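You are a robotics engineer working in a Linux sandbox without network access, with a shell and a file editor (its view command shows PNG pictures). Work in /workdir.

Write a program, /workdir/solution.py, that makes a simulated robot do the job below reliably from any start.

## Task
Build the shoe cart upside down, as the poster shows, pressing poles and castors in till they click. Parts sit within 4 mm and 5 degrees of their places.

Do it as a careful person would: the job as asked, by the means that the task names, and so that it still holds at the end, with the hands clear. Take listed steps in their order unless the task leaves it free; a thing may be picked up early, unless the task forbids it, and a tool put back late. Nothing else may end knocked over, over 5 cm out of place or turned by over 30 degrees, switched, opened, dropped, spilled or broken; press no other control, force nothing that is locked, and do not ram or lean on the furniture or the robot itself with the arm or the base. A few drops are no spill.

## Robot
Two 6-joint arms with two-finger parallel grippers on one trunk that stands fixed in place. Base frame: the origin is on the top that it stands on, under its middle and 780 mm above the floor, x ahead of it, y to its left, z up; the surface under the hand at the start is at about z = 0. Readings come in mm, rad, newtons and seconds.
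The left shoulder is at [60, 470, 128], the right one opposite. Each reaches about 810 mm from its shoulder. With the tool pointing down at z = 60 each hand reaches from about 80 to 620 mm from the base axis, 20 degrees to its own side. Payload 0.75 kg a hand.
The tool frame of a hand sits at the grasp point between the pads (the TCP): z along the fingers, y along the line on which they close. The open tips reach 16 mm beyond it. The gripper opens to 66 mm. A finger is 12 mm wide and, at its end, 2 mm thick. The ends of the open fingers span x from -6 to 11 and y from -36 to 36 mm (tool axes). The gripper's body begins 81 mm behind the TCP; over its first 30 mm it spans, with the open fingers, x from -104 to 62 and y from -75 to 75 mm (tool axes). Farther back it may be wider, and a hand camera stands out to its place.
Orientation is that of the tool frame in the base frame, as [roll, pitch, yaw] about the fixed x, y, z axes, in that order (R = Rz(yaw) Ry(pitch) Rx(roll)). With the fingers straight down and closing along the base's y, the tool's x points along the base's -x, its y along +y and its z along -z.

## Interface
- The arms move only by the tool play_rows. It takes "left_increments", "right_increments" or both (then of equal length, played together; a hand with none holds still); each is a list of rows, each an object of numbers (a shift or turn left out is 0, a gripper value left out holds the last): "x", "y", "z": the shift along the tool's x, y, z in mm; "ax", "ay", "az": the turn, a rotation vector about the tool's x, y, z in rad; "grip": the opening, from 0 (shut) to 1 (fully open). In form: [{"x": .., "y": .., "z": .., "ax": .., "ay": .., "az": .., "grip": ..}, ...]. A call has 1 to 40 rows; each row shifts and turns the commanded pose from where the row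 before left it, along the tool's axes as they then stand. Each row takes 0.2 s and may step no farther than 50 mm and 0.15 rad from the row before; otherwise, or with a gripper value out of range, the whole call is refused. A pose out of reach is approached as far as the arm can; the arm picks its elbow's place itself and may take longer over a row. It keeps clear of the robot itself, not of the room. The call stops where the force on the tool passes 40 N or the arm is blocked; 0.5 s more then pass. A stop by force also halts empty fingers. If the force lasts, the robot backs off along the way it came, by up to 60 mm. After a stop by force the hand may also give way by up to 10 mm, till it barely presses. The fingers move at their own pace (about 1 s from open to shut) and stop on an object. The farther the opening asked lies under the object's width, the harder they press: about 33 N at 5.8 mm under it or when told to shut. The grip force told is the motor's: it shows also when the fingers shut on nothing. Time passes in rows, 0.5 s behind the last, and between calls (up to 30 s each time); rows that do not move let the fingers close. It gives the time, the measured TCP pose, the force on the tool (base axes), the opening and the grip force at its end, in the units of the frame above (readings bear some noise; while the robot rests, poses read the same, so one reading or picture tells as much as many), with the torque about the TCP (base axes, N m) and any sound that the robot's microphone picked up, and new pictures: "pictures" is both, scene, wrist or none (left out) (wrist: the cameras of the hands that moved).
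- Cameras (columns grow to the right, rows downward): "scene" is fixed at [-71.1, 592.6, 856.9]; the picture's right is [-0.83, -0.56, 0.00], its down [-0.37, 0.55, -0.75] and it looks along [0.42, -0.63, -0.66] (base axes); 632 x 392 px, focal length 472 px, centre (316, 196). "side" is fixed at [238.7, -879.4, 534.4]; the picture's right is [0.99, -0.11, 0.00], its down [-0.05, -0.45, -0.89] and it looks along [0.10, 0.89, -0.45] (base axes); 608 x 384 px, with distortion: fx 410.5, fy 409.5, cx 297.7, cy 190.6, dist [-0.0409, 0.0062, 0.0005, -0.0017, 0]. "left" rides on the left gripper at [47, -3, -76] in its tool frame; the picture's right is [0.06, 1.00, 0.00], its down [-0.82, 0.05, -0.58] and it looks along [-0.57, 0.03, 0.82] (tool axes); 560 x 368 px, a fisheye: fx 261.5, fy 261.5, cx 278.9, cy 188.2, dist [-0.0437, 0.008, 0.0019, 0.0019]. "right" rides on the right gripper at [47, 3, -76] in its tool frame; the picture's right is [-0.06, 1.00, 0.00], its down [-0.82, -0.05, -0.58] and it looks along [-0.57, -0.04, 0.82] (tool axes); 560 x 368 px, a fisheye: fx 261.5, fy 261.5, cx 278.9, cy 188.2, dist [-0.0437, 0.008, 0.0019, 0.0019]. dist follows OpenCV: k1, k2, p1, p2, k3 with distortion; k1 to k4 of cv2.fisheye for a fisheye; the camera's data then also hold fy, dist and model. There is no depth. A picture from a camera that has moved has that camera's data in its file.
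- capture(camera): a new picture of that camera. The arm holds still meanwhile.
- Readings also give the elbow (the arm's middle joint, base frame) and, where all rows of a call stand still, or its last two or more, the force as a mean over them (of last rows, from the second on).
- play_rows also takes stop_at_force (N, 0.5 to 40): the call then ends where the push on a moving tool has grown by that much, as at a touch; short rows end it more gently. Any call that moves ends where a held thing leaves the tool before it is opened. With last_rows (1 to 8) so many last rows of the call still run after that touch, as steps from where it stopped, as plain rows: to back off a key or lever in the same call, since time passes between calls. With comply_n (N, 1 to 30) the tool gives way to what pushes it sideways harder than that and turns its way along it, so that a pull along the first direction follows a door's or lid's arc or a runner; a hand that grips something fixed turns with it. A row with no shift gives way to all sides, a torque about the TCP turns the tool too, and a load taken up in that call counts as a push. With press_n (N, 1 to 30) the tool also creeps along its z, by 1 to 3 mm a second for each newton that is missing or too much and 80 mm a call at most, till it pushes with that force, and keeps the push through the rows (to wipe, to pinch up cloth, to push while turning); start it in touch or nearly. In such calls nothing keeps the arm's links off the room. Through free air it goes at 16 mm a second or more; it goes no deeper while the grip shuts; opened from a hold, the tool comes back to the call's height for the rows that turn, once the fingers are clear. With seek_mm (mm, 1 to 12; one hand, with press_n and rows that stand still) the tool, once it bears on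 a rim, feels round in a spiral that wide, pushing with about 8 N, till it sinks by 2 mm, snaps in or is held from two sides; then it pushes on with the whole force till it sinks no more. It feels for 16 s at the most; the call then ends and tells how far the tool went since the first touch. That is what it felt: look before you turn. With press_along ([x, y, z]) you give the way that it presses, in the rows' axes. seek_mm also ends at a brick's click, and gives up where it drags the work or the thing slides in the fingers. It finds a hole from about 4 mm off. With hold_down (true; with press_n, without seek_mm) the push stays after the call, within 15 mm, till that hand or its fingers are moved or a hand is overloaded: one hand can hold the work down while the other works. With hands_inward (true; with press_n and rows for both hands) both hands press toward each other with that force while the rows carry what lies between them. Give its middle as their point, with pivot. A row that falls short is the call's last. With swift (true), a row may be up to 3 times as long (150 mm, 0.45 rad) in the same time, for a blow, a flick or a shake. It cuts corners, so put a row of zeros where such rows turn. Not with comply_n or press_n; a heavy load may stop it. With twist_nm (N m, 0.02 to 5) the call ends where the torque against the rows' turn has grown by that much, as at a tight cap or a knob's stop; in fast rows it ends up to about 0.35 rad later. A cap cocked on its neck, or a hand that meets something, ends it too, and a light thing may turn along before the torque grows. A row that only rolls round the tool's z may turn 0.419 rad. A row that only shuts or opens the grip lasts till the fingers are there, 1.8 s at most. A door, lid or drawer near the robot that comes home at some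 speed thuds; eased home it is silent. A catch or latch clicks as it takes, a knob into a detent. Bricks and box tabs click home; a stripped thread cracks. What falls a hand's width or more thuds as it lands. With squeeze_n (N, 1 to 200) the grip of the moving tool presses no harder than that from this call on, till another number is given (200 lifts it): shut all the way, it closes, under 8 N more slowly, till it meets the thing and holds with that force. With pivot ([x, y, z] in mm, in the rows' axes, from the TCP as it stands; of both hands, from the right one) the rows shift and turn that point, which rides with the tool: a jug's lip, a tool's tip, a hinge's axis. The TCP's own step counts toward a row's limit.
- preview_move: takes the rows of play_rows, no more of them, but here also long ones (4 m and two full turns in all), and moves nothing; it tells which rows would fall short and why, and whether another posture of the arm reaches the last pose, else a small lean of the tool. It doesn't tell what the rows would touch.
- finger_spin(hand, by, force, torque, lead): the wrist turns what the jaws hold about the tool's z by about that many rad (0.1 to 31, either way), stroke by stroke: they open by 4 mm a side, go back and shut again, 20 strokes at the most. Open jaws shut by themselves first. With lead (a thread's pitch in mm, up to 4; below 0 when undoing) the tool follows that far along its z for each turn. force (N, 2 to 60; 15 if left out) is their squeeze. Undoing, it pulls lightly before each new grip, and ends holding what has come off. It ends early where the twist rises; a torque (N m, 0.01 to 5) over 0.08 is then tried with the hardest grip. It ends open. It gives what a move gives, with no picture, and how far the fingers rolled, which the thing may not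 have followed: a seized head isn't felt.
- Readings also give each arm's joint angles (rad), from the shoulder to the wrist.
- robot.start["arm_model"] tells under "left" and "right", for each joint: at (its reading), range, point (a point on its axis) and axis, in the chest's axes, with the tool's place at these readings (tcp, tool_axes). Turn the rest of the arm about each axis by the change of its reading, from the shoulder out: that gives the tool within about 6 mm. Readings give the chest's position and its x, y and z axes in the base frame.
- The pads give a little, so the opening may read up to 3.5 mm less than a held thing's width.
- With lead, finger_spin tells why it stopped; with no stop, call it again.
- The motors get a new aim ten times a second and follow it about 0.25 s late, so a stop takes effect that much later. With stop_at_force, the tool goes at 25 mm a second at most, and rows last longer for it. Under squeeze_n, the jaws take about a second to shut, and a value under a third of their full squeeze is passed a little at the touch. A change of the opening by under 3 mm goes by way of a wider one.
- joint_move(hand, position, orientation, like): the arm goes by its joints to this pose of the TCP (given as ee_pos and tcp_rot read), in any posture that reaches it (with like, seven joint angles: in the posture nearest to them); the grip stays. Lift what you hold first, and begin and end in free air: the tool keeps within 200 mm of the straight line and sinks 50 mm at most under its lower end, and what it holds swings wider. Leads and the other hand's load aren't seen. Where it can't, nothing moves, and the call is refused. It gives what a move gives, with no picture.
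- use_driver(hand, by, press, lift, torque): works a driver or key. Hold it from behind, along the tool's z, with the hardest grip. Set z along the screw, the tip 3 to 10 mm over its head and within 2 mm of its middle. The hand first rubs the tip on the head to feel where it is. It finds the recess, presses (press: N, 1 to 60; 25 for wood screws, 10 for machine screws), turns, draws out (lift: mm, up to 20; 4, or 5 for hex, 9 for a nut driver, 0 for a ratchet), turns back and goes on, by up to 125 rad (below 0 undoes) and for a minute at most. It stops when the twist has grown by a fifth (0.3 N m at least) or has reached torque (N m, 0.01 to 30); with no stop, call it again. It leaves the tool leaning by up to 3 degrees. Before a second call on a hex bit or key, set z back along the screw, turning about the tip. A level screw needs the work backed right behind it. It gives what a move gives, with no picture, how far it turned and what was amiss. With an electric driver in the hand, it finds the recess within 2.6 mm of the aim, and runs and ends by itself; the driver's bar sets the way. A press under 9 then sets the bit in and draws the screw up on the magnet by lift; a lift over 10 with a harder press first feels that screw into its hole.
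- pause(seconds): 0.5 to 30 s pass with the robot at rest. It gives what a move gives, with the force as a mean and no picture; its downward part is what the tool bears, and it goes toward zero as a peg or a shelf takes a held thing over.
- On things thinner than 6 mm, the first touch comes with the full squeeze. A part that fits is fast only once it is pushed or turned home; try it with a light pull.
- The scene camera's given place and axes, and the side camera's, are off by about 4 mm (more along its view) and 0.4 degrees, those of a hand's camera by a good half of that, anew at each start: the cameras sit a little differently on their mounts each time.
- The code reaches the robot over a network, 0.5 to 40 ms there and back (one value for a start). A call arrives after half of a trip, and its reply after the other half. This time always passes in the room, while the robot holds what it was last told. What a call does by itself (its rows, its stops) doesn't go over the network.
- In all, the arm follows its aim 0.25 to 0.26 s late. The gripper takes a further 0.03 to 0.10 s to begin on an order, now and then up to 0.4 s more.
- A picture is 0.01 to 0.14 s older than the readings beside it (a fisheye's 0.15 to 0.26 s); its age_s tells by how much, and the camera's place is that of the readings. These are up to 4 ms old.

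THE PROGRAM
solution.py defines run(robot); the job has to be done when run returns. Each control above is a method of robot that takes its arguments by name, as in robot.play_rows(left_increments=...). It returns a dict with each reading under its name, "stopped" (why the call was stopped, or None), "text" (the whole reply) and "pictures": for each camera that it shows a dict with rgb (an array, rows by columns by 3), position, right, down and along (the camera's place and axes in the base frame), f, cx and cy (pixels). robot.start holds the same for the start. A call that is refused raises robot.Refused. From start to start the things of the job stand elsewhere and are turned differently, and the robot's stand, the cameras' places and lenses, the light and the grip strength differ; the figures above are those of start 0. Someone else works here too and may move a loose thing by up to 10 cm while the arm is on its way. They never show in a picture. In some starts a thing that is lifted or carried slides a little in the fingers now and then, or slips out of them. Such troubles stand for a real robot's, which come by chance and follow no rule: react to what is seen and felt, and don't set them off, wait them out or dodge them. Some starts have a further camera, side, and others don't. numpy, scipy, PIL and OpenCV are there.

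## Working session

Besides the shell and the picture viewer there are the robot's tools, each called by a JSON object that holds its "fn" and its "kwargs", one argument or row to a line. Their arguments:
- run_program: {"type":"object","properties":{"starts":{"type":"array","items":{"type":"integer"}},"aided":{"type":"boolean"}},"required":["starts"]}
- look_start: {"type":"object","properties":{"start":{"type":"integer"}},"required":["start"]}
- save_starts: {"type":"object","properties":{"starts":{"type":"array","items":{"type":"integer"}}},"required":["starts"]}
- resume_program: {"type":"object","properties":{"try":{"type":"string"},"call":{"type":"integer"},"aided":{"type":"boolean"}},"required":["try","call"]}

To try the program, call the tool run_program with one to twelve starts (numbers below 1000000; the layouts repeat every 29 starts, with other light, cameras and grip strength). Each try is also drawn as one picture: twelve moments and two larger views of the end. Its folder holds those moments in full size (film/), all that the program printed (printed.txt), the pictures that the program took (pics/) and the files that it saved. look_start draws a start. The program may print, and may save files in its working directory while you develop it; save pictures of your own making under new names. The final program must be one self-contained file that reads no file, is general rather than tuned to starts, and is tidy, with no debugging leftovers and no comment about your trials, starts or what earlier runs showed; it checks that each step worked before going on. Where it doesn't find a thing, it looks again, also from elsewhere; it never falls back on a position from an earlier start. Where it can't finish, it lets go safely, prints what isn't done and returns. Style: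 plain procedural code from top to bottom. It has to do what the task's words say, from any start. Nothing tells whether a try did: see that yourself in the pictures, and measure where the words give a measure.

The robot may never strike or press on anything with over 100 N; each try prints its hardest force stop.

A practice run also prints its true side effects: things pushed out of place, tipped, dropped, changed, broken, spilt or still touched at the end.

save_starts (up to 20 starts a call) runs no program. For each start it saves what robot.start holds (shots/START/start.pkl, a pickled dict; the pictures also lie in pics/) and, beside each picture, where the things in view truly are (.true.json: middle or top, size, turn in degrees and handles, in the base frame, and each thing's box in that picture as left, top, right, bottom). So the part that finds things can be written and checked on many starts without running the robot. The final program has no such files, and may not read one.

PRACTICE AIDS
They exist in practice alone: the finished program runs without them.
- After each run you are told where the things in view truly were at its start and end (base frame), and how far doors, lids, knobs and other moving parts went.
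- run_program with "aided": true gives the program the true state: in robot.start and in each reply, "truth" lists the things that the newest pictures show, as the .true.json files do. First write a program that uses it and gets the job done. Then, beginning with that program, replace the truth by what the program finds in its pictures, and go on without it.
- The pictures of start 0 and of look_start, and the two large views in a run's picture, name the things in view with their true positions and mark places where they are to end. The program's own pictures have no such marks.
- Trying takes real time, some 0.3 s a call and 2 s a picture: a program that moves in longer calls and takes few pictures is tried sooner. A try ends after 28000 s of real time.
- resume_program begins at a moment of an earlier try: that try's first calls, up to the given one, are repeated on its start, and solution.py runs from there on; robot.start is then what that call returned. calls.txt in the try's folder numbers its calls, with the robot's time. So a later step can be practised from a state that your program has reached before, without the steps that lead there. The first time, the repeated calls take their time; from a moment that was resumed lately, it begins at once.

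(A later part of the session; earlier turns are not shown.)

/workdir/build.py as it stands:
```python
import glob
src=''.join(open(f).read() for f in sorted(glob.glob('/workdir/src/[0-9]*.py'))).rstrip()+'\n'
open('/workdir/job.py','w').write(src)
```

```bash
cd /workdir; cat src/86* src/95*; cat hooks.py
```

```text
# ---------------------------------------------------------------- the blue shelf

# Lying flat, the shelf offers only its low rim, and that grip cannot bear it level. So the left hand
# tips it up by the rim, leans it on the left poles, and then takes it across its thickness.
PINCH = Record(pose=shift(0, -106.5, 16.5) @ rx(12 * DEG) @ ry(np.pi) @ shift(-3.4, 0, -17), width=18, firm=False)
EDGE_GRIPS = [Record(pose=shift(z=12) @ rz(-slant) @ shift(y=-101) @ rx(-90 * DEG) @ shift(-3),
                     width=24, firm=True) for slant in (0, 2.5 * DEG, 5 * DEG)]
STEEP, LEANING = 78 * DEG, 75.5 * DEG
LIFT = shift(0, 30, 40)  # takes the leaning shelf off the table and the poles


def tipped(flat, angle):
    """A shelf's pose once it is tipped up about its left lower edge."""
    return flat @ shift(y=115) @ rx(-angle) @ shift(y=-115)


def laid_flat(pose):
    """The level pose from which a shelf is tipped to about that pose."""
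    return at((pose @ shift(y=115))[:3, 3] * [1, 1, 0]) @ rz(heading(pose)) @ shift(y=-115)


def tilt_of(pose):
    return np.arccos(min(pose[2, 2], 1))


def find_again(shelf):
    """Look for the blue shelf on the table, or for the cart, from one place after another."""
    top = S.blue if S.blue.on == "cart" else shelf
    for hand, aside in product(OTHER, (0, -80, 80)):
        point = middle_of(top) + [0, aside, 0]
        show = point + grid((-200, 200), (-130, 130), [0])
        view = None if S.held[hand] else look_at(hand, point, 330, (15 if point[2] > 200 else 40, 85), show=show)
        if view and (find_cart if shelf is S.white else find_shelf)(shelf, [held_still(view)]):
            return
    raise Trouble(f"the {shelf.kind} is not found")


def take_shelf(grip, gap):
    """Take the blue shelf with the left hand, and note how the cart stands to it."""
    def locate():
        view, pivot = own_view("left"), S.blue.pose @ at(grip.pose[:3, 3])
        found = search([view], thing([S.blue], pivot, (6, 6, 5, .02, .01, .015)))
        if found.scores[0] < .35:
            lose(S.blue)
            raise Trouble("the blue shelf is not where it was")
        S.blue.pose = found.places[0]
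        cart = search([view], Record(**{**vars(cart_about(S.white.pose, 0, 0)), "spread": np.array([5, 5, 2, .002, .002, .01])}))
        if cart.scores[0] > .45 and cart.tally[0, 0, 0] > 40:
            S.white.pose = cart.places[0]
        return S.blue.pose @ shift(z=2 if grip.firm else -1)

    rest("right")
    set_fingers("left", gap)
    travel("left", reach("left", backed(S.blue.pose @ grip.pose, 44 if grip.firm else 60)))
    approach("left", grip, locate)
    grasp("left", S.blue, grip)


def move_by_rim(target, angle):
    """Tip the blue shelf up by its rim to that angle, and take it to the level pose that target() gives."""
    take_shelf(PINCH, 29)
    origin, start, flat = laid_flat(place_of(S.blue)), tilt_of(place_of(S.blue)), target()
    glide("left", tipped(origin, np.linspace(start + 6 * DEG, angle, 12)) @ PINCH.pose, 9)
    check_hold("left")
    lift = 12 if angle == STEEP else 0
    way = [raised(tipped(T, angle), lift) for T in (origin, shift(y=lift) @ flat)] + [raised(tipped(flat, angle), -3)]
    glide("left", way @ PINCH.pose, 8)
    check_hold("left")


def release_rim(angle):
    """Let the shelf that is held by its rim come to rest at that angle."""
    flat, tilt = laid_flat(place_of(S.blue)), tilt_of(place_of(S.blue))
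    if angle == 0:
        glide("left", raised(tipped(flat, np.linspace(tilt, 0, 12)), -2) @ PINCH.pose, 7)
    set_fingers("left", 32)
    set_free(S.blue, tipped(flat, angle))
    withdraw("left", 60)


def uncover_white():
    """Where the blue shelf lies on the white one, lay it beside that."""
    over_white = moved(S.white.pose, block((-178, 178), (-113, 113), (0, 90), 13))
    if S.blue.on == "left":
        release_rim(0)
    if S.last_seen.pop("blue shelf", None) is not None:
        find_again(S.blue)
    if clearance(balls_at(SHAPES["blue shelf"], S.blue.pose), [over_white]) < 0:
        move_by_rim(lambda: laid_flat(S.white.pose) @ shift(-15, 252), 18 * DEG)
        release_rim(0)


def leaning_place():
    """The level pose from which the blue shelf, tipped up, leans on the left poles."""
    touch = (S.white.pose @ shift(0, SOCKETS[0, 1] + 8, 230 * np.sin(LEANING)))[:3, 3]
    return at(touch * [1, 1, 0]) @ rz(heading(S.white.pose)) @ shift(y=230 * np.cos(LEANING) - 115)


def shelf_seat():
    return S.white.pose @ shift(z=SEAT["blue shelf"])


def turning_way(stops):
    """Tool poses for rows of x, y, z, heading and swing. With the tool's x kept level, the shelf
    has no cause to turn between the pads."""
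    return at(stops[:, :3]) @ rz(stops[:, 3] * DEG) @ rx((stops[:, 4] + 180) * DEG)


def plan_turning():
    """A grip on the leaning shelf's upper edge, and a way to turn it round as it hangs and to
    swing it level over the poles. A first guess is improved by small random changes."""
    blocks = obstacles("left", S.blue)

    def cost(grip, stops):
        start, home = S.blue.pose @ grip.pose, shelf_seat() @ rz(np.pi) @ grip.pose
        way = straight_way(LIFT @ start, [*turning_way(stops), raised(home, ENTRY["blue shelf"] + 44)], 30)
        q = posture("left", np.array([backed(start, 44), start, *way, home, backed(home, 40)]))[0]
        room = min(arm_clearance("left", q, 46, blocks).min() + 20,
                   clearance(balls_at(SHAPES["blue shelf"], way @ inv(grip.pose)), blocks).min())
        beyond = np.maximum(LOW - q, q - HIGH).clip(0).max(1)
        jerk = np.abs(np.diff(q, axis=0)).max() > 1
        return (2 * strain(q).mean() + 100 * (beyond ** 2).sum() + (max(40 - room, 0) / 15) ** 2
                + HOPELESS * jerk + (norm(stops - guess) / 250) ** 2)

    stops = guess = np.array([(335, 290, 335, 15, 0), (335, 360, 335, 100, 0), (335, 360, 335, 180, 0),
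                              (335, 360, 355, 180, 45), (335, 360, 375, 180, 90)]) + [0, S.white.pose[1, 3], 0, 0, 0]
    grip = min(EDGE_GRIPS, key=lambda grip: cost(grip, stops))
    least = cost(grip, stops)
    for _ in range(400):
        changed = stops + S.random.normal(size=stops.shape) * [12, 12, 8, 6, 0] * (S.random.random((5, 1)) < .4)
        changed[-1, 2] = max(changed[-1, 2], 372)
        least, stops = min((least, stops), (cost(grip, changed), changed), key=lambda pair: pair[0])
    if least > 6:
        raise Trouble("no way to turn the blue shelf")
    return grip, [*turning_way(stops), raised(shelf_seat(), ENTRY["blue shelf"] + 44) @ rz(np.pi) @ grip.pose]


def shelf_in_cart(views):
    """The blue shelf's pose in the cart, as views of both show it."""
    cart = cart_about(shelf_seat(), 8, .02)
    views = [Record(**{**vars(registered(view, cart)[0]), "spread": view.spread}) for view in views]
    shelf = thing([S.blue], place_of(S.blue) @ at(S.blue.grip.pose[:3, 3]), (6, 6, 6, .04, .015, .03))
    found = search(views, shelf, [cart_about(shelf_seat(), 1e-3, 1e-6)], seeds=5)
    if found.scores.min() < .3:
        raise Trouble("the blue shelf or the poles are not seen")
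    return inv(found.places[1]) @ found.places[0]


def highest_corner(pose):
    return apply(pose, np.c_[SOCKETS, np.zeros(4)])[:, 2].max() - SEAT["blue shelf"]


def lower_shelf():
    """Lower the level shelf onto the poles' tips while the right hand watches, and let go."""
    point = (shelf_seat() @ shift(0, -70, 55))[:3, 3]
    show = apply(shelf_seat(), grid((-175, 175), (-105, 105), (20, 80)))
    avoid, eyes = swept(S.blue, home_for(S.blue, shelf_seat())), []

    def measure():
        views = take("right") if eyes else []
        for _ in range(4):
            if len(views) < 2:
                view = look_at("right", point, 240, (-15, 35), [v.pose[:3, 3] for v in views], show, avoid=avoid)
                views += [view] if view else []
        check_hold("left")
        if len(views) < 2:
            raise Trouble("the blue shelf cannot be watched")
        eyes.append(views[-1].pose)
        seen = S.white.pose @ shelf_in_cart(views)
        error = at((tool("left") - seen @ S.blue.grip.pose)[:3, 3])
        S.blue.pose = inv(tool("left")) @ error @ seen
        return error @ shelf_seat()

    bring_home(S.blue, measure, lambda height: height < 20 and highest_corner(shelf_in_cart(take("right"))) < 25)
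    let_go(S.blue, shift(z=SEAT["blue shelf"]) @ rz(np.pi))
    if highest_corner(shelf_in_cart(take("right"))) > 4:
        print("the blue shelf is not quite down")


def fit_blue_shelf():
    """Get the blue shelf onto the poles, from wherever it is."""
    if S.blue.on == "left" and not S.blue.grip.firm:
        release_rim(0)
    if S.last_seen.pop("blue shelf", None) is not None:
        find_again(S.blue)
    if S.blue.on == "table":
        if tilt_of(S.blue.pose) < 45 * DEG:
            move_by_rim(leaning_place, STEEP)
            release_rim(LEANING)
        grip, way = plan_turning()
        take_shelf(grip, 46)
        glide("left", [LIFT @ tool("left"), *way], 12)
        check_hold("left")
    if S.blue.on == "left":
        lower_shelf()


# ---------------------------------------------------------------- the job

def begin(robot):
    S.robot, S.reply, S.cameras = robot, robot.start, list(robot.start["pictures"])
    S.random, S.clicks, S.margin = np.random.default_rng(0), 0, 30
    S.clutter_height = 85  # till the parts are found, they may stand anywhere
    S.parts, S.white_tint, S.command, S.trim, S.mount = [], {}, {}, {}, {}
    S.lenses, S.last_seen = robot.start["pictures"], {}
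    S.q = {hand: read_joints(hand) for hand in OTHER}
    S.errors = {hand: 0 * ERROR_SPREAD for hand in OTHER}
    S.held = {hand: None for hand in OTHER}
    for hand in OTHER:
        read = frame(Rotation.from_euler("xyz", S.reply[hand + "_tcp_rot"]).as_matrix(),
                     S.reply[hand + "_ee_pos"])
        S.mount[hand] = inv(read) @ camera_pose(S.reply["pictures"][hand])
        measure_mount(hand)
    for hand in OTHER:
        take_up(hand)
    S.white, S.blue = (new_part(kind, shift(z=-500)) for kind in ("white shelf", "blue shelf"))


def recover():
    """After a trouble, note what has slipped out of the hands, and lift them clear."""
    call("pause", seconds=1)
    for hand in OTHER:
        try:
            if S.held[hand]:
                check_hold(hand)
        except Trouble as trouble:
            print(trouble)


def persist(attempts, step, *arguments):
    """Try a step till it works."""
    for _ in range(attempts):
        try:
            return step(*arguments)
        except Trouble as trouble:
            print("trying again:", trouble)
            recover()
    raise Trouble(f"{step.__name__} did not work in {attempts} attempts")


def find_parts(kind):
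    """Make sure that the parts of a kind that are still to be fitted are known well enough to pick."""
    for _ in range(3):
        if len(of_kind(kind)) < 4:
            survey([kind], S.last_seen.pop(kind, None))
        for part in [p for p in of_kind(kind, "table") if kind == "castor" and not p.inspected]:
            found = inspect(part)
            if found:
                part.pose, part.inspected = found.places[0], True
            else:
                lose(part)
        if kind not in S.last_seen:
            break


def make_room(kind):
    """Lay parts elsewhere that the cart would put out of reach."""
    def ease(part, more_blocks=()):
        return min(picking_costs(hand, part, more_blocks).min() for hand in OTHER)

    for _ in range(4):
        for part in filter(None, S.held.values()):
            put_down(part)
        find_parts(kind)
        awkward = [p for p in of_kind(kind) if ease(p, built_cart()) > max(6.5, ease(p) + 2.5)]
        if not awkward:
            return
        pick(*best_pick(awkward, [{hand: np.zeros(len(GRIPS[kind])) for hand in OTHER}] * len(awkward)))


def fit_next(kind, corners):
    """Fit a part of that kind at the first of the corners that are still open."""
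    if S.last_seen.pop("white shelf", None) is not None:
        find_again(S.white)
    part = S.held["left"] or S.held["right"]
    if part:
        part.misses += 1
        if part.misses % 3 == 0:
            put_down(part)
            part = None
    if not part:
        find_parts(kind)
    onwards = [finishing_costs(kind, corner) for corner in corners]
    if not part:
        part, hand, grip = best_pick(of_kind(kind, "table"), onwards)
        pick(part, hand, grip)
    deliver(part, corners[0], onwards[0])


def fit_four(kind):
    """The far corners come first, as parts at the near ones would be in the way."""
    corners = [0, 1, 2, 3]
    for k in range(4):
        persist(8, fit_next, kind, corners[k:])


def prepare():
    find_shelves()
    calibrate()
    survey(("pole", "castor", "sleeve"))
    S.clutter_height = 45


def finish():
    """Lay down what is still held, and take the hands away."""
    for hand in OTHER:
        try:
            if S.held[hand]:
                put_down(S.held[hand])
            rest(hand)
        except Trouble as trouble:
            print(trouble)


def run(robot):
    begin(robot)
    stages = [("finding the parts", prepare), ("clearing the white shelf", lambda: persist(3, uncover_white)),
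              ("making room", lambda: [persist(4, make_room, kind) for kind in DRUMS]),
              ("the poles", lambda: fit_four("pole")), ("the blue shelf", lambda: persist(6, fit_blue_shelf)),
              ("the sleeves", lambda: fit_four("sleeve")), ("the castors", lambda: fit_four("castor"))]
    try:
        while stages:
            stages[0][1]()
            stages.pop(0)
        print("the cart is built")
    except Trouble as trouble:
        print(f"giving up ({trouble}); not done:", ", ".join(name for name, _ in stages))
    finish()
"""dev only: wraps job.py's functions with logging, keeps views, checkpoints"""
import os;os.environ['OMP_NUM_THREADS']='1'
import sys,faulthandler,pickle,time,traceback,functools
sys.path.insert(0,'/workdir')
import build,job
from job import *
np.set_printoptions(suppress=True,linewidth=200,precision=2)
H=Record(calls=0,t0=time.time(),views=0,truth={},depth=0)
def log(*a): print('[%d %ds]'%(H.calls,time.time()-H.t0)+' '*H.depth,*[np.round(x,1) if isinstance(x,np.ndarray) else round(x,2) if isinstance(x,float) else x for x in a])
def wrap(name,after=None,before=None):
    f=getattr(job,name)
    @functools.wraps(f)
    def g(*a,**k):
        if before: before(*a,**k)
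        r=f(*a,**k)
        if after: after(r,*a,**k)
        return r
    setattr(job,name,g)
def on_call(r,control,**k):
    H.calls+=1
    for t in r.get('truth') or []: H.truth[(t['name'],tuple(t['centre']))]=t
    H.last_truth=r.get('truth') or getattr(H,'last_truth',None)
    if 'heard' in r['text']: log('HEARD',[l for l in r['text'].split('\n') if 'heard' in l])
    if r.get('stopped'): log('STOPPED',r['stopped'])
SHAPE_NAMES={}
def slim(v):
    return dict(camera=v.camera,lens=v.lens,pose=v.pose,q=dict(S.q),gaps={h:opening(h) for h in OTHER},errors=dict(S.errors),mount=dict(S.mount),white=dict(S.white_tint),
                parts=[(p.kind,p.on,place_of(p)) for p in S.parts],truth=getattr(H,'last_truth',None),call=H.calls)
def on_view(v,*a,**k):
    v.n=H.views=H.views+1;os.makedirs('views',exist_ok=True);pickle.dump(slim(v),open('views/%03d.pkl'%v.n,'wb'))
def checkpoint(name=None):
    d={k:v for k,v in vars(S).items() if k not in('robot',)};d['reply']={k:v for k,v in S.reply.items() if k not in('pictures',)}
    name='state_%d.pkl'%H.calls;pickle.dump((d,H.calls,H.views),open(name,'wb'));log('CHECKPOINT',name)
def restore(robot,path):
    d,H.calls,H.views=pickle.load(open('/workdir/runs/'+path,'rb'));vars(S).update(d);S.robot=robot;S.reply={**S.reply,**robot.start}
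def start(limit=900):
    faulthandler.dump_traceback_later(limit,exit=True,file=open('watchdog.txt','w'));sys.stdout=open('out.txt','w',buffering=1)
    wrap('call',on_call);wrap('make_view',on_view)
def truths(name): return [t for t in H.truth.values() if t['name']==name]
def guarded(f):
    try: f()
    except Exception: traceback.print_exc(file=sys.stdout);print('FAILED',file=sys.stderr)
    log('end')
def nm(p): return p.kind+'@'+str(middle_of(p).round())
def err(A,B): return untwist(inv(A)@B)*[1,1,1,57.3,57.3,57.3]
def trace(name,desc=None,res=None):
    f=getattr(job,name)
    @functools.wraps(f)
    def g(*a,**k):
        if desc: log('>',name,*desc(*a,**k))
        H.depth+=1
        try: r=f(*a,**k)
        except Trouble as e: H.depth-=1;log('!',name,e);raise
        H.depth-=1
        if res: log('<',name,*res(r,*a,**k))
        return r
    setattr(job,name,g)
def gd(g): return 'w%d %s z%s'%(g.width,(g.pose@shift(x=3))[:3,3].round(),g.pose[:3,2].round(1))
def truth_of(kind,pose):
    """the true thing nearest to a pose, from the newest pictures"""
    name={'pole':'cart pole','sleeve':'castor sleeve','castor':'castor','blue shelf':'blue cart shelf','white shelf':'white cart shelf'}[kind]
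    m=(pose@shift(z={'castor':23.5}.get(kind,MIDDLE[kind])))[:3,3];T=[t for t in getattr(H,'last_truth',None) or [] if t['name']==name]
    if not T: return ()
    t=min(T,key=lambda t:norm(m-t['centre']));return ('| true',t['centre'],'y%d t%d'%(t['yaw'],t['tilt']),'mine',m)
def traces(full=True):
    last={}
    wrap('search',lambda r,*a,**k:last.update(search=r));wrap('fit',lambda r,*a,**k:last.update(prev=last.get('fit'),fit=r))
    wrap('offset_between',lambda r,*a,**k:last.update(ob=r));wrap('judged',lambda r,*a,**k:last.update(judged=r))
    trace('pick',lambda p,h,g:(nm(p),h,gd(g)),lambda r,p,h,g:('gap',opening(h)))
    trace('hand_over',lambda p,c:(p.kind,p.on,float(c.min())))
    trace('insert',lambda p,c:(p.kind,p.on,c,gd(present_grip(p))),lambda r,p,c:('white',S.white.pose[:3,3],float(heading(S.white.pose)/DEG),*truth_of('white shelf',S.white.pose)))
    trace('put_down',lambda p:(p.kind,),lambda r,p:(middle_of(p),p.pose[2,:3]))
    for n in ('find_shelves','calibrate','uncover_white','fit_blue_shelf','lower_shelf','finish'): trace(n,lambda:(),lambda r:('white',S.white.pose[:3,3],float(heading(S.white.pose)/DEG),'blue',place_of(S.blue)[:3,3],*truth_of('blue shelf',place_of(S.blue))))
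    trace('move_by_rim',lambda t,a:(float(a/DEG),),lambda r,*a:());trace('take_shelf',lambda g,gap:(gap,),lambda r,*a:('gap',opening('left'),*truth_of('blue shelf',place_of(S.blue))));trace('find_again',lambda s:(s.kind,),lambda r,s:(s.pose[:3,3],))
    trace('plan_turning',None,lambda r:(r[0].pose[:3,3],np.array(r[1])[:,:3,3].round().tolist()))
    trace('fit_next',lambda k,c:(k,c),lambda r,*a:(checkpoint() if full else '',))
    trace('survey',lambda *a:a,lambda r,*a:('v%d'%H.views,[nm(p) for p in S.parts]))
    wrap('press',before=lambda p,s:last.update(pressing=(p,s),steps=[]))
    wrap('drive',lambda r,*a:last.get('pressing') and last['steps'].append('%.1f/%.0f'%(height_over(*last['pressing'][::-1]),S.reply[{'left':'left','right':'right'}.get(last['pressing'][0].on,'left')+'_wrist_force'][2])))
    trace('press',None,lambda r,p,s,*a:(last.pop('pressing') and 'height',float(r),(inv(s)@place_of(p))[:2,3],'F',np.array(S.reply[p.on+'_wrist_force']),' '.join(last['steps'])))
    trace('poise',None,lambda r,p,s:('off',(inv(s)@place_of(p))[:3,3]-[0,0,ENTRY[p.kind]],'tilt',(inv(s)@place_of(p))[:2,2]*57.3))
    if not full: return
    trace('look_in_hand',None,lambda r,p:('v%d'%H.views,float(last['search'].scores[0]),err(p.grip.pose,inv(p.pose)),'gap',opening(p.on)))
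    trace('sight',None,lambda r,p,c,*w:('v%d'%H.views,'off',(inv(r)@place_of(p))[:3,3]-[0,0,ENTRY[p.kind]],'tilt',(inv(r)@place_of(p))[:2,2]*57.3,'local',err(seat_of(p.kind,c),r)[:3],'doubt',float(last['ob'][1]),'sc',last['prev'].scores.round(2).tolist(),*truth_of(p.kind,place_of(p))))
    trace('shelf_in_cart',None,lambda r,v:('v%d'%H.views,err(shift(z=268)@rz(np.pi),r),last['search'].scores.round(2).tolist(),*truth_of('blue shelf',S.white.pose@r)))
    trace('is_seen',None,lambda r,p,v:('v%d'%H.views,r,float(last['judged'].merit),*truth_of(p.kind,place_of(p))))
    trace('grasp',None,lambda r,h,p,g:(h,opening(h),*truth_of(p.kind,place_of(p))))
    trace('inspect',lambda p:(p.kind,(p.pose@DRUMS[p.kind][1])[:3,3]),lambda r,p:('v%d'%H.views,None) if not r else ('v%d'%H.views,r.places[0][:3,3],float(r.merit),float(r.lead)))
    f=job.approach
    def approach(hand,grip,locate):
        def loc():
            P=locate();log('locate v%d'%H.views,float(last['search'].scores[0]),float(last['fit'].scores[0]),err(tool(hand),P@grip.pose));last['goal']=P@grip.pose;return P
        f(hand,grip,loc);log('arrived',err(last['goal'],tool(hand)))
    job.approach=approach
def few_attempts(n):
    f=job.persist;job.persist=lambda attempts,*a:f(min(attempts,n),*a)
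```

```bash
cd /workdir; ls runs | tail -30; ls; grep -n "fit_next\|fit_blue\|make_room\|survey\|calibrate\|end$\|giving" runs/027_start12/out.txt | cut -c1-150
```

```text
020_start0
020_start4
021_start0
021_start4
022_start12
022_start17
022_start25
022_start4
022_start6
022_start9
023_start6
024_start12
024_start17
024_start4
024_start6
025_start6
026_start6
027_start10
027_start12
027_start17
027_start21
027_start25
027_start3
027_start4
027_start6
028_start21
028_start3
028_start6
029_start10
030_start21
__pycache__
base.py
build.py
cal0.pkl
cal6.pkl
castors.pkl
close.pkl
core.py
data.py
dev.py
dry
dry.py
dryall.sh
ed.py
exp.py
hooks.py
job.py
mont.py
mot.py
o5.txt
o6.txt
obs.pkl
off.py
pics
rep.py
runs
see.py
shots
sim.py
solution.py
src
src_bak1
start0
survey.pkl
t1.py
t10.py
t11.py
t12.py
t13.py
t14.py
t15.py
t15b.py
t16.py
t17.py
t18.py
t19.py
t2.py
t20.py
t21.py
t22.py
t23.py
t24.py
t25.py
t26.py
t27.py
t28.py
t29.py
t3.py
t30.py
t31.py
t32.py
t33.py
t34.py
t35.py
t4.py
t40.py
t41.py
t42.py
t43.py
t5.py
t50.py
t51.py
t52.py
t53.py
t54.py
t55.py
t56.py
t57.py
t58.py
t6.py
t7.py
t8.py
t9.py
tab.py
v
vis.py
3:[6 16s] > calibrate
4:[45 188s] < calibrate white [383.6   8.1   4.2] 0.89 blue [380.9 271.6  -0.1] | true [385.0, 270.0, 17.0] y0 t0 mine [380.9 271.7  16.9]
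5:[45 188s] > survey ('pole', 'castor', 'sleeve')
8:[70 288s] < survey v23 ['white shelf@[384.   9.  21.]', 'blue shelf@[381. 272.  17.]', 'pole@[ 346. -324.   29.]', 'pole@[ 348. -362.   31.]', 'pole
17:[97 403s] > fit_next pole [0, 1, 2, 3]
36:[163 668s] < fit_next None
37:[163 668s] > fit_next pole [1, 2, 3]
54:[207 838s] < fit_next None
55:[207 838s] > fit_next pole [2, 3]
79:[298 1196s] < fit_next None
80:[298 1196s] > fit_next pole [3]
97:[353 1369s] < fit_next None
98:[353 1369s] > fit_blue_shelf
126:[450 1826s] < fit_blue_shelf white [393.9  15.4   3.1] -1.12 blue [393.4  24.4 271. ] | true [395.0, 20.0, 288.0] y179 t2 mine [393.4  24.9 288. ]
127:[450 1826s] > fit_next sleeve [0, 1, 2, 3]
153:[546 2187s] < fit_next None
154:[546 2187s] > fit_next sleeve [1, 2, 3]
173:[611 2407s] < fit_next None
174:[611 2407s] > fit_next sleeve [2, 3]
196:[688 2697s] < fit_next None
197:[688 2697s] > fit_next sleeve [3]
216:[754 2919s] < fit_next None
217:[754 2919s] > fit_next castor [0, 1, 2, 3]
243:[849 3325s] < fit_next None
244:[849 3325s] > fit_next castor [1, 2, 3]
```

```bash
cd /workdir; cat sim.py | head -150; cat dry.py; cat dryall.sh
```

```text
"""dev: a crude stand-in for the robot, with a renderer, to shake out the logic offline"""
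import os;os.environ['OMP_NUM_THREADS']='1'
import sys,pickle,time,copy,tab,build,job
from job import *
cv2.setNumThreads(1)
def rgb_of(t): return 190*np.exp(np.linalg.solve(np.array([[1/3,1,-.5],[1/3,0,1],[1/3,-1,-.5]]).T,np.array(t,float)))-8
def world(s,rng):
    P=[];CS=pickle.load(open('/workdir/castors.pkl','rb'));cs=[p for r,ns,p in CS]
    T=tab.things(s)
    for t in T:
        c=np.array(t['centre'],float);n=t['name'];Y=rz(t.get('yaw',0)*DEG)
        if n=='castor sleeve': k,p='sleeve',at(c)@(np.eye(4) if t['tilt']<20 or t['tilt']>160 else Y@rx(90*DEG))@shift(z=-17)
        elif n=='cart pole': k,p='pole',at(c)@Y@rx(-90*DEG)@shift(z=-154)
        elif n=='castor':
            k='castor';real=[p for r,ns,p in CS if r=='022_start%d'%s and norm(p[:2,3]-c[:2])<40]
            if real: p=real[0]
            else: p=rz(rng.uniform(0,6.28))@cs[rng.integers(len(cs))];p=at(c-(p@shift(z=30))[:3,3])@p
        elif n.endswith('cart shelf'): k,p=n.replace('cart ',''),at(c)@Y@rx(-t['tilt']*DEG*(1 if 'blue' in n else 1))@shift(z=-17)
        else: continue
        if not any(q.kind==k and norm(q.pose[:3,3]-p[:3,3])<6 for q in P): P.append(Record(kind=k,pose=p,hand=None))
    poles=np.array([p.pose@shift(z=154) for p in P if p.kind=='pole']);x,y,_=poles[:,:3,2].mean(0)
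    P.append(Record(kind='rack',pose=at(np.r_[poles[:,:2,3].mean(0),28])@rz(np.arctan2(y,x)),hand=None))
    for p in P:
        if p.kind=='castor' and not any(p.pose is q for q in cs):
            bl=blocks_of([(SHAPES[q.kind],q.pose) for q in P if q.kind in('rack','white shelf')])+ROOM[:1]
            p.pose=raised(p.pose,-30)
            for _ in range(90):
                if clearance(balls_at(SHAPES['castor'],p.pose),bl)>-1 and p.pose[2,3]>0: break
                p.pose=raised(p.pose,1)
    return P
class Robot:
    class Refused(Exception): pass
    def __init__(r,s,render=True,errors=1):
        r.rng=np.random.default_rng(s);st=pickle.load(open(f'/workdir/shots/{s}/start.pkl','rb'));r.st=st;r.P=world(s,r.rng);r.do_render=render
        r.q={h:np.delete(np.array(st[h+'_joint angles'],float),2) for h in OTHER};r.cmd={h:read_pose(h,r.q[h]) for h in OTHER};r.gap={h:66. for h in OTHER}
        r.err={h:errors*.7*ERROR_SPREAD*r.rng.normal(size=18) for h in OTHER};r.back={h:r.q[h].copy() for h in OTHER}
        r.mount={h:inv(frame(Rotation.from_euler('xyz',st[h+'_tcp_rot']).as_matrix(),st[h+'_ee_pos']))@camera_pose(st['pictures'][h]) for h in OTHER}
        r.rays={};r.t=0;r.calls=0;r.pics=0;r.text='';r.want=16;r.white=[p for p in r.P if p.kind=='white shelf'][0];r.worst=99
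        r.start={**st,**r.reply(),'pictures':{c:r.picture(c) for c in st['pictures']}}
    def tool(r,h): return true_pose(h,r.back[h],r.err[h])
    def place(r,p): return r.tool(p.hand)@p.pose if p.hand else p.pose
    def reply(r):
        r.calls+=1;d={'stopped':None,'text':r.text,'pictures':{},'time_s':r.t};r.text=''
        for h in OTHER: d.update({h+'_joint angles':np.insert(r.q[h],2,0).round(3).tolist(),h+'_finger_gap':r.gap[h],h+'_wrist_force':[0,0,0]})
        return d
    def ik(r,h,T):
        keep=S.errors;S.errors={h:np.zeros(18)};q=posture(h,T)[0];S.errors=keep;return q+joint_errors(q,np.zeros(18))
    def move(r,h,T):
        r.cmd[h]=T;c=r.ik(h,T);r.q[h]=np.clip(r.q[h],c-lead(h,r.q[h],1)+BACKLASH*.5,c-lead(h,r.q[h],-1)-BACKLASH*.5);r.back[h]=np.clip(r.back[h],r.q[h]-BACKLASH,r.q[h]+BACKLASH)
        for p in r.P:
            if p.hand==h and p.kind in SEAT:
                ends=np.c_[SOCKETS,np.zeros(4)] if p.kind=='blue shelf' else np.zeros((1,3))
                e=apply(inv(r.white.pose)@r.place(p),ends if p.kind!='sleeve' else [(0,0,0),(0,0,34)]);e=e if p.kind!='sleeve' else e[e[:,2].argmin()][None]
                off=e[:,None,:2]-SOCKETS;d=norm(off,axis=2).min(1);z=e[:,2].min()-SEAT[p.kind]
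                if d.max()<15 and z<ENTRY[p.kind]<=getattr(p,'z',99): print('   ENTER',p.kind,'miss',d.round(1),'z',(e[:,2]-SEAT[p.kind]).round(1))
                p.z=z
                if p.kind in CLICKING and d.max()<4 and z<1 and not getattr(p,'fast',0): p.fast=1;r.text='heard: snap'
    def check(r,h):
        loads=[p for p in r.P if p.hand==h];u,f,_=links(h,r.back[h]);T=r.tool(h)
        balls=np.vstack([balls_at(FOREARM,f),balls_at(PALM,T)]);bl=blocks_of([(SHAPES[p.kind],r.place(p)) for p in r.P if p.hand!=h])+ROOM
        c=float(clearance(balls,bl))
        if c<2 and c<r.worst: print('   CLOSE arm',h,round(c,1))
        r.worst=c
    def play_rows(r,left_increments=None,right_increments=None,**k):
        h,rows=('left',left_increments) if left_increments else ('right',right_increments);r.t+=.5
        assert 0<len(rows)<=40
        for row in rows:
            x=np.array([row.get(a,0) for a in('x','y','z','ax','ay','az')]);r.t+=.2
            if norm(x[:3])>50 or norm(x[3:])>.15: raise r.Refused('row too long %s'%x)
            if 'grip' in row: r.grip(h,row['grip']*66);r.t+=.6
            else: r.move(h,r.cmd[h]@twist(x));r.check(h)
        return r.reply()
    def grip(r,h,gap):
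        T=r.tool(h);r.gap[h]=gap
        for p in r.P:
            if p.hand==h and gap>0:
                p.pose,p.hand=r.place(p),None
                if p.kind in SEAT:
                    L=inv(r.white.pose)@p.pose
                    if p.kind=='sleeve' and L[2,2]<0: L=L@END_OVER_END
                    xy=np.zeros(2) if p.kind=='blue shelf' else SOCKETS[norm(SOCKETS-L[:2,3],axis=1).argmin()]
                    if norm(L[:2,3]-xy)<8 and abs(L[2,3]-SEAT[p.kind])<20: p.pose=r.white.pose@shift(*xy,SEAT[p.kind])@rz(np.pi if p.kind=='blue shelf' else heading(L));print('   SEATED',p.kind)
                    elif p.kind=='blue shelf': print('   shelf let go',p.pose[:3,3].round(),round(tilt_of(p.pose)/DEG));p.pose=tipped(laid_flat(p.pose),LEANING if tilt_of(p.pose)>.8 else 0)
                    else: print('   LET GO',p.kind,p.pose[:3,3].round())
        if gap==0:
            d=[float(clearance(np.r_[apply(T,[(3,0,8)])[0],0][None],blocks_of([(SHAPES[p.kind],r.place(p))]))) if p.kind==r.want[0] else 99 for p in r.P]
            p=r.P[int(np.argmin(d))]
            if min(d)<14:
                rel=inv(T)@r.place(p);e=untwist(r.want[2].pose@rel) if 0 else (rel@shift(z=MIDDLE[p.kind]))[:3,3]-(inv(r.want[2].pose)@shift(z=MIDDLE[p.kind]))[:3,3];print('   GRASP',p.kind,'off',e.round(1))
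                p.pose,p.hand=shift(y=-e[1]*(p.kind!='blue shelf'))@rel,h;r.gap[h]=r.want[1]-1
    def joint_move(r,hand,position,orientation,like): r.t+=1;r.move(hand,frame(Rotation.from_euler('xyz',orientation).as_matrix(),position));return r.reply()
    def pause(r,seconds): r.t+=seconds;return r.reply()
    def capture(r,camera): r.pics+=1;return {'stopped':None,'text':'','pictures':{camera:r.picture(camera)}}
    def picture(r,c):
        lens=dict(r.st['pictures'][c]);C=r.tool(c)@r.mount[c] if c in OTHER else camera_pose(lens)
        if not r.do_render: return lens
        H,W=lens['rgb'].shape[:2]
        if c not in r.rays:
            px=np.stack(np.meshgrid(np.arange(W),np.arange(H)),-1).reshape(-1,2).astype(float);f=np.array([lens['f'],lens.get('fy',lens['f'])]);u=(px-[lens['cx'],lens['cy']])/f
            def ray(u):
                if lens.get('model')!='fisheye': return np.c_[u,np.ones(len(u))]
                a=norm(u,axis=1)+1e-9;return np.c_[u*(np.sin(a)/a)[:,None],np.cos(a)]
            for _ in range(6): u+=(px-project(lens,100*ray(u)))/f
            r.rays[c]=np.float32(unit(ray(u)))
        eye=C[:3,3];rays=r.rays[c]@np.float32(C[:3,:3].T);depth=np.where(rays[:,2]<-.02,-eye[2]/np.minimum(rays[:,2],-.02),1e4);col=np.where((depth<1500)[:,None],rgb_of(WOOD[0]),[140,135,125]).astype(np.float32)
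        bodies=[(p.kind,SHAPES[p.kind],r.place(p)) for p in r.P]
        for h in OTHER:
            u,f,_=links(h,r.back[h]);bodies+=[('arm',finger_shape(round(r.gap[h])),r.tool(h))]+([('arm',PALM,r.tool(h)),('arm',FOREARM,f),('arm',UPPER_ARM,u)] if h!=c else [])
        light=unit(np.array([.3,.2,1.]))
        for kind,form,T in bodies:
            o=(eye-T[:3,3])@T[:3,:3]
            for n,s in enumerate(form.solids):
                m=T[:3,:3]@(s.middle-o);b=rays@np.float32(m);near=np.flatnonzero((m@m-b*b<s.radius**2)&(b>-s.radius))
                if not len(near): continue
                pl=s.planes.copy()
                if 'shelf' in kind and n: pl[pl[:,2]>.9,3]-=1.5
                loc=rays[near]@np.float32(T[:3,:3]);sl=loc@np.float32(pl[:,:3].T)+1e-9;d=np.float32(-(pl[:,:3]@o+pl[:,3]))/sl
                en=np.where(sl<0,d,-1e9);k=en.argmax(1);en=en[np.arange(len(k)),k];hit=(en>0)&(en<np.where(sl>0,d,1e9).min(1))&(en<depth[near])
                i=near[hit];depth[i]=en[hit];N=pl[k[hit],:3];X=o+loc[hit]*en[hit,None]
                base=rgb_of(BLACK[0]) if kind=='arm' or (kind=='pole' and n==1) else rgb_of(form.colour[0])*(.8 if kind=='rack' else 1.12)
                sh=.78+.22*(N@T[:3,:3].T@light)
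                if 'shelf' in kind and n: sh=np.where((N[:,2]>.9)&(norm(X[:,:2]-SOCKETS[n-1],axis=1)<(8.3 if 'white' in kind else 6.4)),.55,sh*.95)
                if kind=='sleeve': sh=np.where((abs(N[:,2])>.9)&(norm(X[:,:2],axis=1)<6),.4,sh)
                col[i]=base*sh[:,None]
        im=blur(col.reshape(H,W,3),.6)+r.rng.normal(size=(H,W,1)).astype(np.float32)*1.5
        lens['rgb']=im.clip(0,255).astype(np.uint8)
        if c in OTHER:
            R=read_pose(c,r.q[c])@r.mount[c];lens.update(position=R[:3,3],right=R[:3,0],down=R[:3,1],along=R[:3,2])
        return lens
def attach(robot):
    g=job.grasp
    def grasp(hand,part,grip): robot.want=(part.kind,grip.width,grip);return g(hand,part,grip)
    job.grasp=grasp
def known(robot):
    """skip the finding: the program is told the truth"""
    def prepare():
        S.errors=dict(robot.err);S.mount=dict(robot.mount);S.parts=[];S.white_tint={h:np.array([np.log(190),0,0]) for h in list(OTHER)+['scene','side']};S.margin=18;S.clutter_height=45
        for p in robot.P:
            n=new_part(p.kind,p.pose.copy());n.inspected=True
            if p.kind=='white shelf': S.white=n
            if p.kind=='blue shelf': S.blue=n
        for h in OTHER: rest(h)
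    job.prepare=prepare
def blind(robot):
    """no pictures at all: every fit finds what is expected"""
    def same(views,things,*a,**k):
        things=things if isinstance(things,list) else [things]+list(a[0] if a else [])
        return Record(cameras=np.array([v.pose for v in views]),poses=np.array([t.pose for t in things]),places=[t.pose@t.bodies[0][1] for t in things],scores=np.ones(len(things)),tally=np.full((len(views),len(things),2),99.),covariance=np.eye(60))
    job.search=job.fit=same;job.measure_mount=lambda h:None;job.is_seen=lambda *a:True
    job.make_view=lambda c,p,**k:Record(camera=c,pose=tool(c)@S.mount[c],spread=np.ones(6),lens=None)
"""dry.py mode starts...: mode blind | known | full"""
import sys,sim
from hooks import *
import hooks
mode=sys.argv[1];s=int(sys.argv[2])
robot=sim.Robot(s,render=mode!='blind');sim.attach(robot)
faulthandler.dump_traceback_later(1500,exit=True)
os.makedirs('dry/%s%d'%(mode,s),exist_ok=True);os.chdir('dry/%s%d'%(mode,s));sys.stdout=open('out.txt','w',buffering=1)
if mode!='full': sim.known(robot)
if mode=='blind': sim.blind(robot)
else: wrap('make_view',on_view)
wrap('call',on_call);traces(mode!='blind')
if len(sys.argv)>3: job.fit_blue_shelf=lambda:1/0
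guarded(lambda:job.run(robot))
print('TOTAL sim %d s, %d calls, %d pictures, cpu %d'%(robot.t,robot.calls,robot.pics,time.process_time()))
import resource;print('RSS',resource.getrusage(0).ru_maxrss//1000)
mode=$1; shift
printf '%s\n' "$@" | xargs -P2 -I{} timeout 560 python dry.py $mode {}
for s in "$@"; do echo "== $s: $(grep -c hand_over dry/$mode$s/out.txt) hand-overs; $(tail -1 dry/$mode$s/out.txt); miss $(grep ENTER dry/$mode$s/out.txt | sed 's/.*miss \[\([0-9. ]*\)\].*/\1/' | tr '\n' ' ')"; grep -E 'trying|giving|CLOSE|Error|elsewhere|LET GO' dry/$mode$s/out.txt | cut -c1-150| sed 's/CLOSE arm \([a-z]*\).*/CLOSE \1/' | uniq -c; done
```

```bash
cd /workdir; sed -n '127,153p;217,300p' runs/027_start12/out.txt | cut -c1-260
```

```text
[450 1826s] > fit_next sleeve [0, 1, 2, 3]
[450 1829s]  > pick sleeve@[ 248. -215.   30.] right w22 [-4.  0. 33.] z[ 0.5  0.  -0.9]
[457 1860s]   locate v82 0.68 0.68 [ 4.3  0.9 61.8  0.1 -2.4 -0.2]
[464 1871s]   locate v83 0.67 0.65 [ 2.4 -1.3 37.6  0.4 -1.  -0.3]
[465 1874s]   arrived [-1.5  0.2 -0.3 -0.3  0.1  0.4]
[466 1876s]   < grasp right 21.5 | true [246.0, -214.0, 25.0] y92 t0 mine [ 249.  -217.3   28.2]
[469 1885s]   < look_in_hand v84 0.53 [ 0.1  0.7 -2.2  0.4 -1.3  0.2] gap 21.5
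[469 1885s]  < pick gap 21.5
[469 1885s]  > hand_over sleeve right 4.07
[474 1902s]   < look_in_hand v85 0.52 [-0.3  0.9 -1.4  0.6 -1.2  0.3] gap 21.5
[477 1917s]   locate v86 0.51 0.52 [-3.6 -0.4 65.  -0.4  0.6  0.9]
[484 1937s]   locate v87 0.55 0.55 [ 0.9  1.6 38.3 -0.2 -0.3  0.3]
[485 1942s]   arrived [ 1.3 -0.1 -0.8  0.1 -0.   0.1]
[486 1945s]   < grasp left 21.3 | true [264.0, -11.0, 417.0] y132 t66 mine [264.3 -10.2 421.3]
[491 1957s]   < look_in_hand v88 0.68 [ 3.2 -0.1 -0.6  0.4 -0.8  0.5] gap 21.3
[491 1957s]  > insert sleeve left 0 w22 [-0. -9.  6.] z[-0.   0.8  0.6]
[499 2013s]   < sight v90 off [ 5.3  3.9 31.3] tilt [0.2 0.7] local [-2.9 -5.4 -0.1] doubt 0.77 sc [0.75, 0.59] | true [568.0, 124.0, 364.0] y86 t177 mine [563.9 124.3 364.2]
[506 2035s]   < poise off [-1.3  0.4  4.8] tilt [-0.6  0.3]
[509 2041s]   < sight v92 off [-6.3 -5.   2.7] tilt [-0.2 -0.2] local [2.2 0.7 0.8] doubt 0.09 sc [0.62, 0.59] | true [557.0, 114.0, 335.0] y86 t177 mine [557.2 120.4 336.7]
[521 2095s]   < poise off [-1.2  1.9 11.9] tilt [-1.1  0.3]
[524 2102s]   < sight v94 off [-1.   1.4  8.5] tilt [-1.5  0.7] local [1.7 0.7 1.3] doubt 0.65 sc [0.59, 0.58] | true [561.0, 122.0, 341.0] y86 t176 mine [561.8 127.1 342.7]
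[536 2155s]   < poise off [-2.1  0.2 11.8] tilt [-2.1  0.6]
[542 2178s]   < press height -1.2 [ 0.1 -1.9] F [-2.2  1.6  0.5] 9.6/-1 7.5/2 6.8/2 2.9/3 -1.2/3 0.5/0
[546 2187s]   < is_seen v95 True 0.91 | true [564.0, 118.0, 319.0] y85 t178 mine [562.1 124.2 319. ]
[546 2187s]  < insert white [394.4  15.6   3.1] -1.14 | true [395.0, 11.0, 21.0] y-2 t2 mine [394.4  16.2  20.1]
[546 2187s] CHECKPOINT state_546.pkl
[546 2187s] < fit_next None
[754 2919s] > fit_next castor [0, 1, 2, 3]
[754 2925s]  > pick castor@[ 290. -147.   51.] right w43 [15. -1. 51.] z[-0.5  0.2 -0.9]
[759 2955s]   locate v128 0.67 0.67 [-0.1  6.  53.3 -0.8 -1.2  0. ]
[766 2971s]   locate v129 0.65 0.54 [ 0.1 -0.9 40.1 -0.5  1.4 -0.7]
[767 2974s]   arrived [ 0.9 -1.6 -0.8  0.   0.   0.3]
[768 2981s]   < grasp right 41.2 | true [299.0, -147.0, 36.0] y-86 t1 mine [ 294.7 -144.    39. ]
[771 2992s]   < look_in_hand v130 0.66 [ 4.9  2.  -2.5 -0.7  0.1  0.9] gap 41.2
[771 2992s]  < pick gap 41.2
[771 2992s]  > hand_over castor right 4.69
[777 3029s]   < look_in_hand v131 0.69 [ 5.   2.2 -2.6 -0.6 -0.   1. ] gap 41.2
[780 3047s]   locate v132 0.62 0.63 [ 4.  -5.1 56.5  1.4 -5.4  1.7]
[787 3063s]   locate v133 0.6 0.59 [ 2.6  2.2 39.1 -0.   2.9 -0.2]
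[788 3068s]   arrived [-0.   0.2  0.6  0.2 -0.3  0. ]
[789 3071s]   < grasp left 34.2 | true [168.0, 92.0, 383.0] y175 t48 mine [169.4 101.9 394.8]
[794 3085s]   < look_in_hand v134 0.62 [ 1.9  0.5 -1.2  0.5  2.3  0.3] gap 34.2
[794 3085s]  > insert castor left 0 w35 [-2. -1. 45.] z[0.8 0.  0.5]
[802 3136s]   < sight v136 off [ 0.6  0.9 34.8] tilt [0.  1.2] local [-1.1 -2.5 -2.1] doubt 0.0 sc [0.54, 0.67] | true [568.0, 110.0, 393.0] y177 t4 mine [562.5 123.5 392.2]
[809 3158s]   < poise off [-2.2  1.   8.6] tilt [-0.4  0.2]
[812 3163s]   < sight v138 off [-4.2 -4.8  5.3] tilt [-0.5  2.3] local [0.7 1.  0.2] doubt 0.29 sc [0.62, 0.61] | true [562.0, 103.0, 363.0] y177 t2 mine [559.4 120.9 365. ]
[825 3213s]   < poise off [-0.1  1.   2.9] tilt [-0.4  0.1]
[828 3220s]   < sight v140 off [-0.7  0.5  2.7] tilt [-0.3 -1.3] local [ 1.7  2.1 -0.4] doubt 0.3 sc [0.57, 0.54] | true [566.0, 108.0, 359.0] y177 t0 mine [564.1 125.6 361.7]
[840 3286s]   < poise off [-4.4 -0.2  7. ] tilt [-0.5 -1.5]
[846 3313s]    HEARD ['heard: snap']
[847 3319s]   < press height 0.28 [-1.  0.] F [ 3.5 -2.3  1.8] 12.9/1 9.9/1 5.4/1 1.5/2 1.9/5 0.3/9 0.0/2
[849 3325s]  < insert white [395.7  14.9   3.2] -1.31 | true [397.0, 11.0, 21.0] y-2 t2 mine [395.7  15.5  20.2]
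[849 3325s] CHECKPOINT state_849.pkl
[849 3325s] < fit_next None
[849 3325s] > fit_next castor [1, 2, 3]
[849 3328s]  > pick castor@[ 602. -143.   30.] right w35 [ 0.  0. 47.] z[ 1.   0.  -0.2]
[855 3364s]   locate v141 0.66 0.66 [ 1.4  1.5 56.  -1.7  0.9 -1.1]
[862 3381s]   locate v142 0.62 0.59 [-5.   2.3 37.8 -0.9  0.9  1.2]
[865 3387s]   locate v143 0.61 0.6 [ 4.1 -2.3 35.7  1.3  2.  -0.5]
[869 3398s]   arrived [ 1.  -1.8  0.5  0.3  0.1  0.2]
[870 3401s]   < grasp right 34.6 | true [599.0, -154.0, 8.0] y-6 t52 mine [ 599.2 -151.7   16.5]
[873 3413s]   < look_in_hand v144 0.56 [ 3.7  0.4  3.3 -0.1  5.3  1.7] gap 34.6
[873 3413s]  < pick gap 34.6
[873 3413s]  > insert castor right 1 w35 [ 4. -1. 50.] z[ 1.  -0.  -0.1]
[879 3452s]   < sight v146 off [-3.2  5.3 36.7] tilt [0.4 0.9] local [ 0.9 -4.  -2.6] doubt 0.42 sc [0.59, 0.52] | true [563.0, -67.0, 402.0] y-32 t3 mine [556.8 -75.3 400.3]
[890 3495s]   < poise off [-1.5 -1.8  7. ] tilt [ 0.1 -0.8]
[893 3502s]   < sight v148 off [-0.3 -1.4  2.4] tilt [-0.6 -1.5] local [ 0.1 -4.3  1.9] doubt 0.52 sc [0.6, 0.57] | true [565.0, -75.0, 367.0] y-32 t2 mine [558.3 -84.3 370.7]
[905 3568s]   < poise off [-1.7 -0.1  7.8] tilt [-1.4 -1.9]
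```

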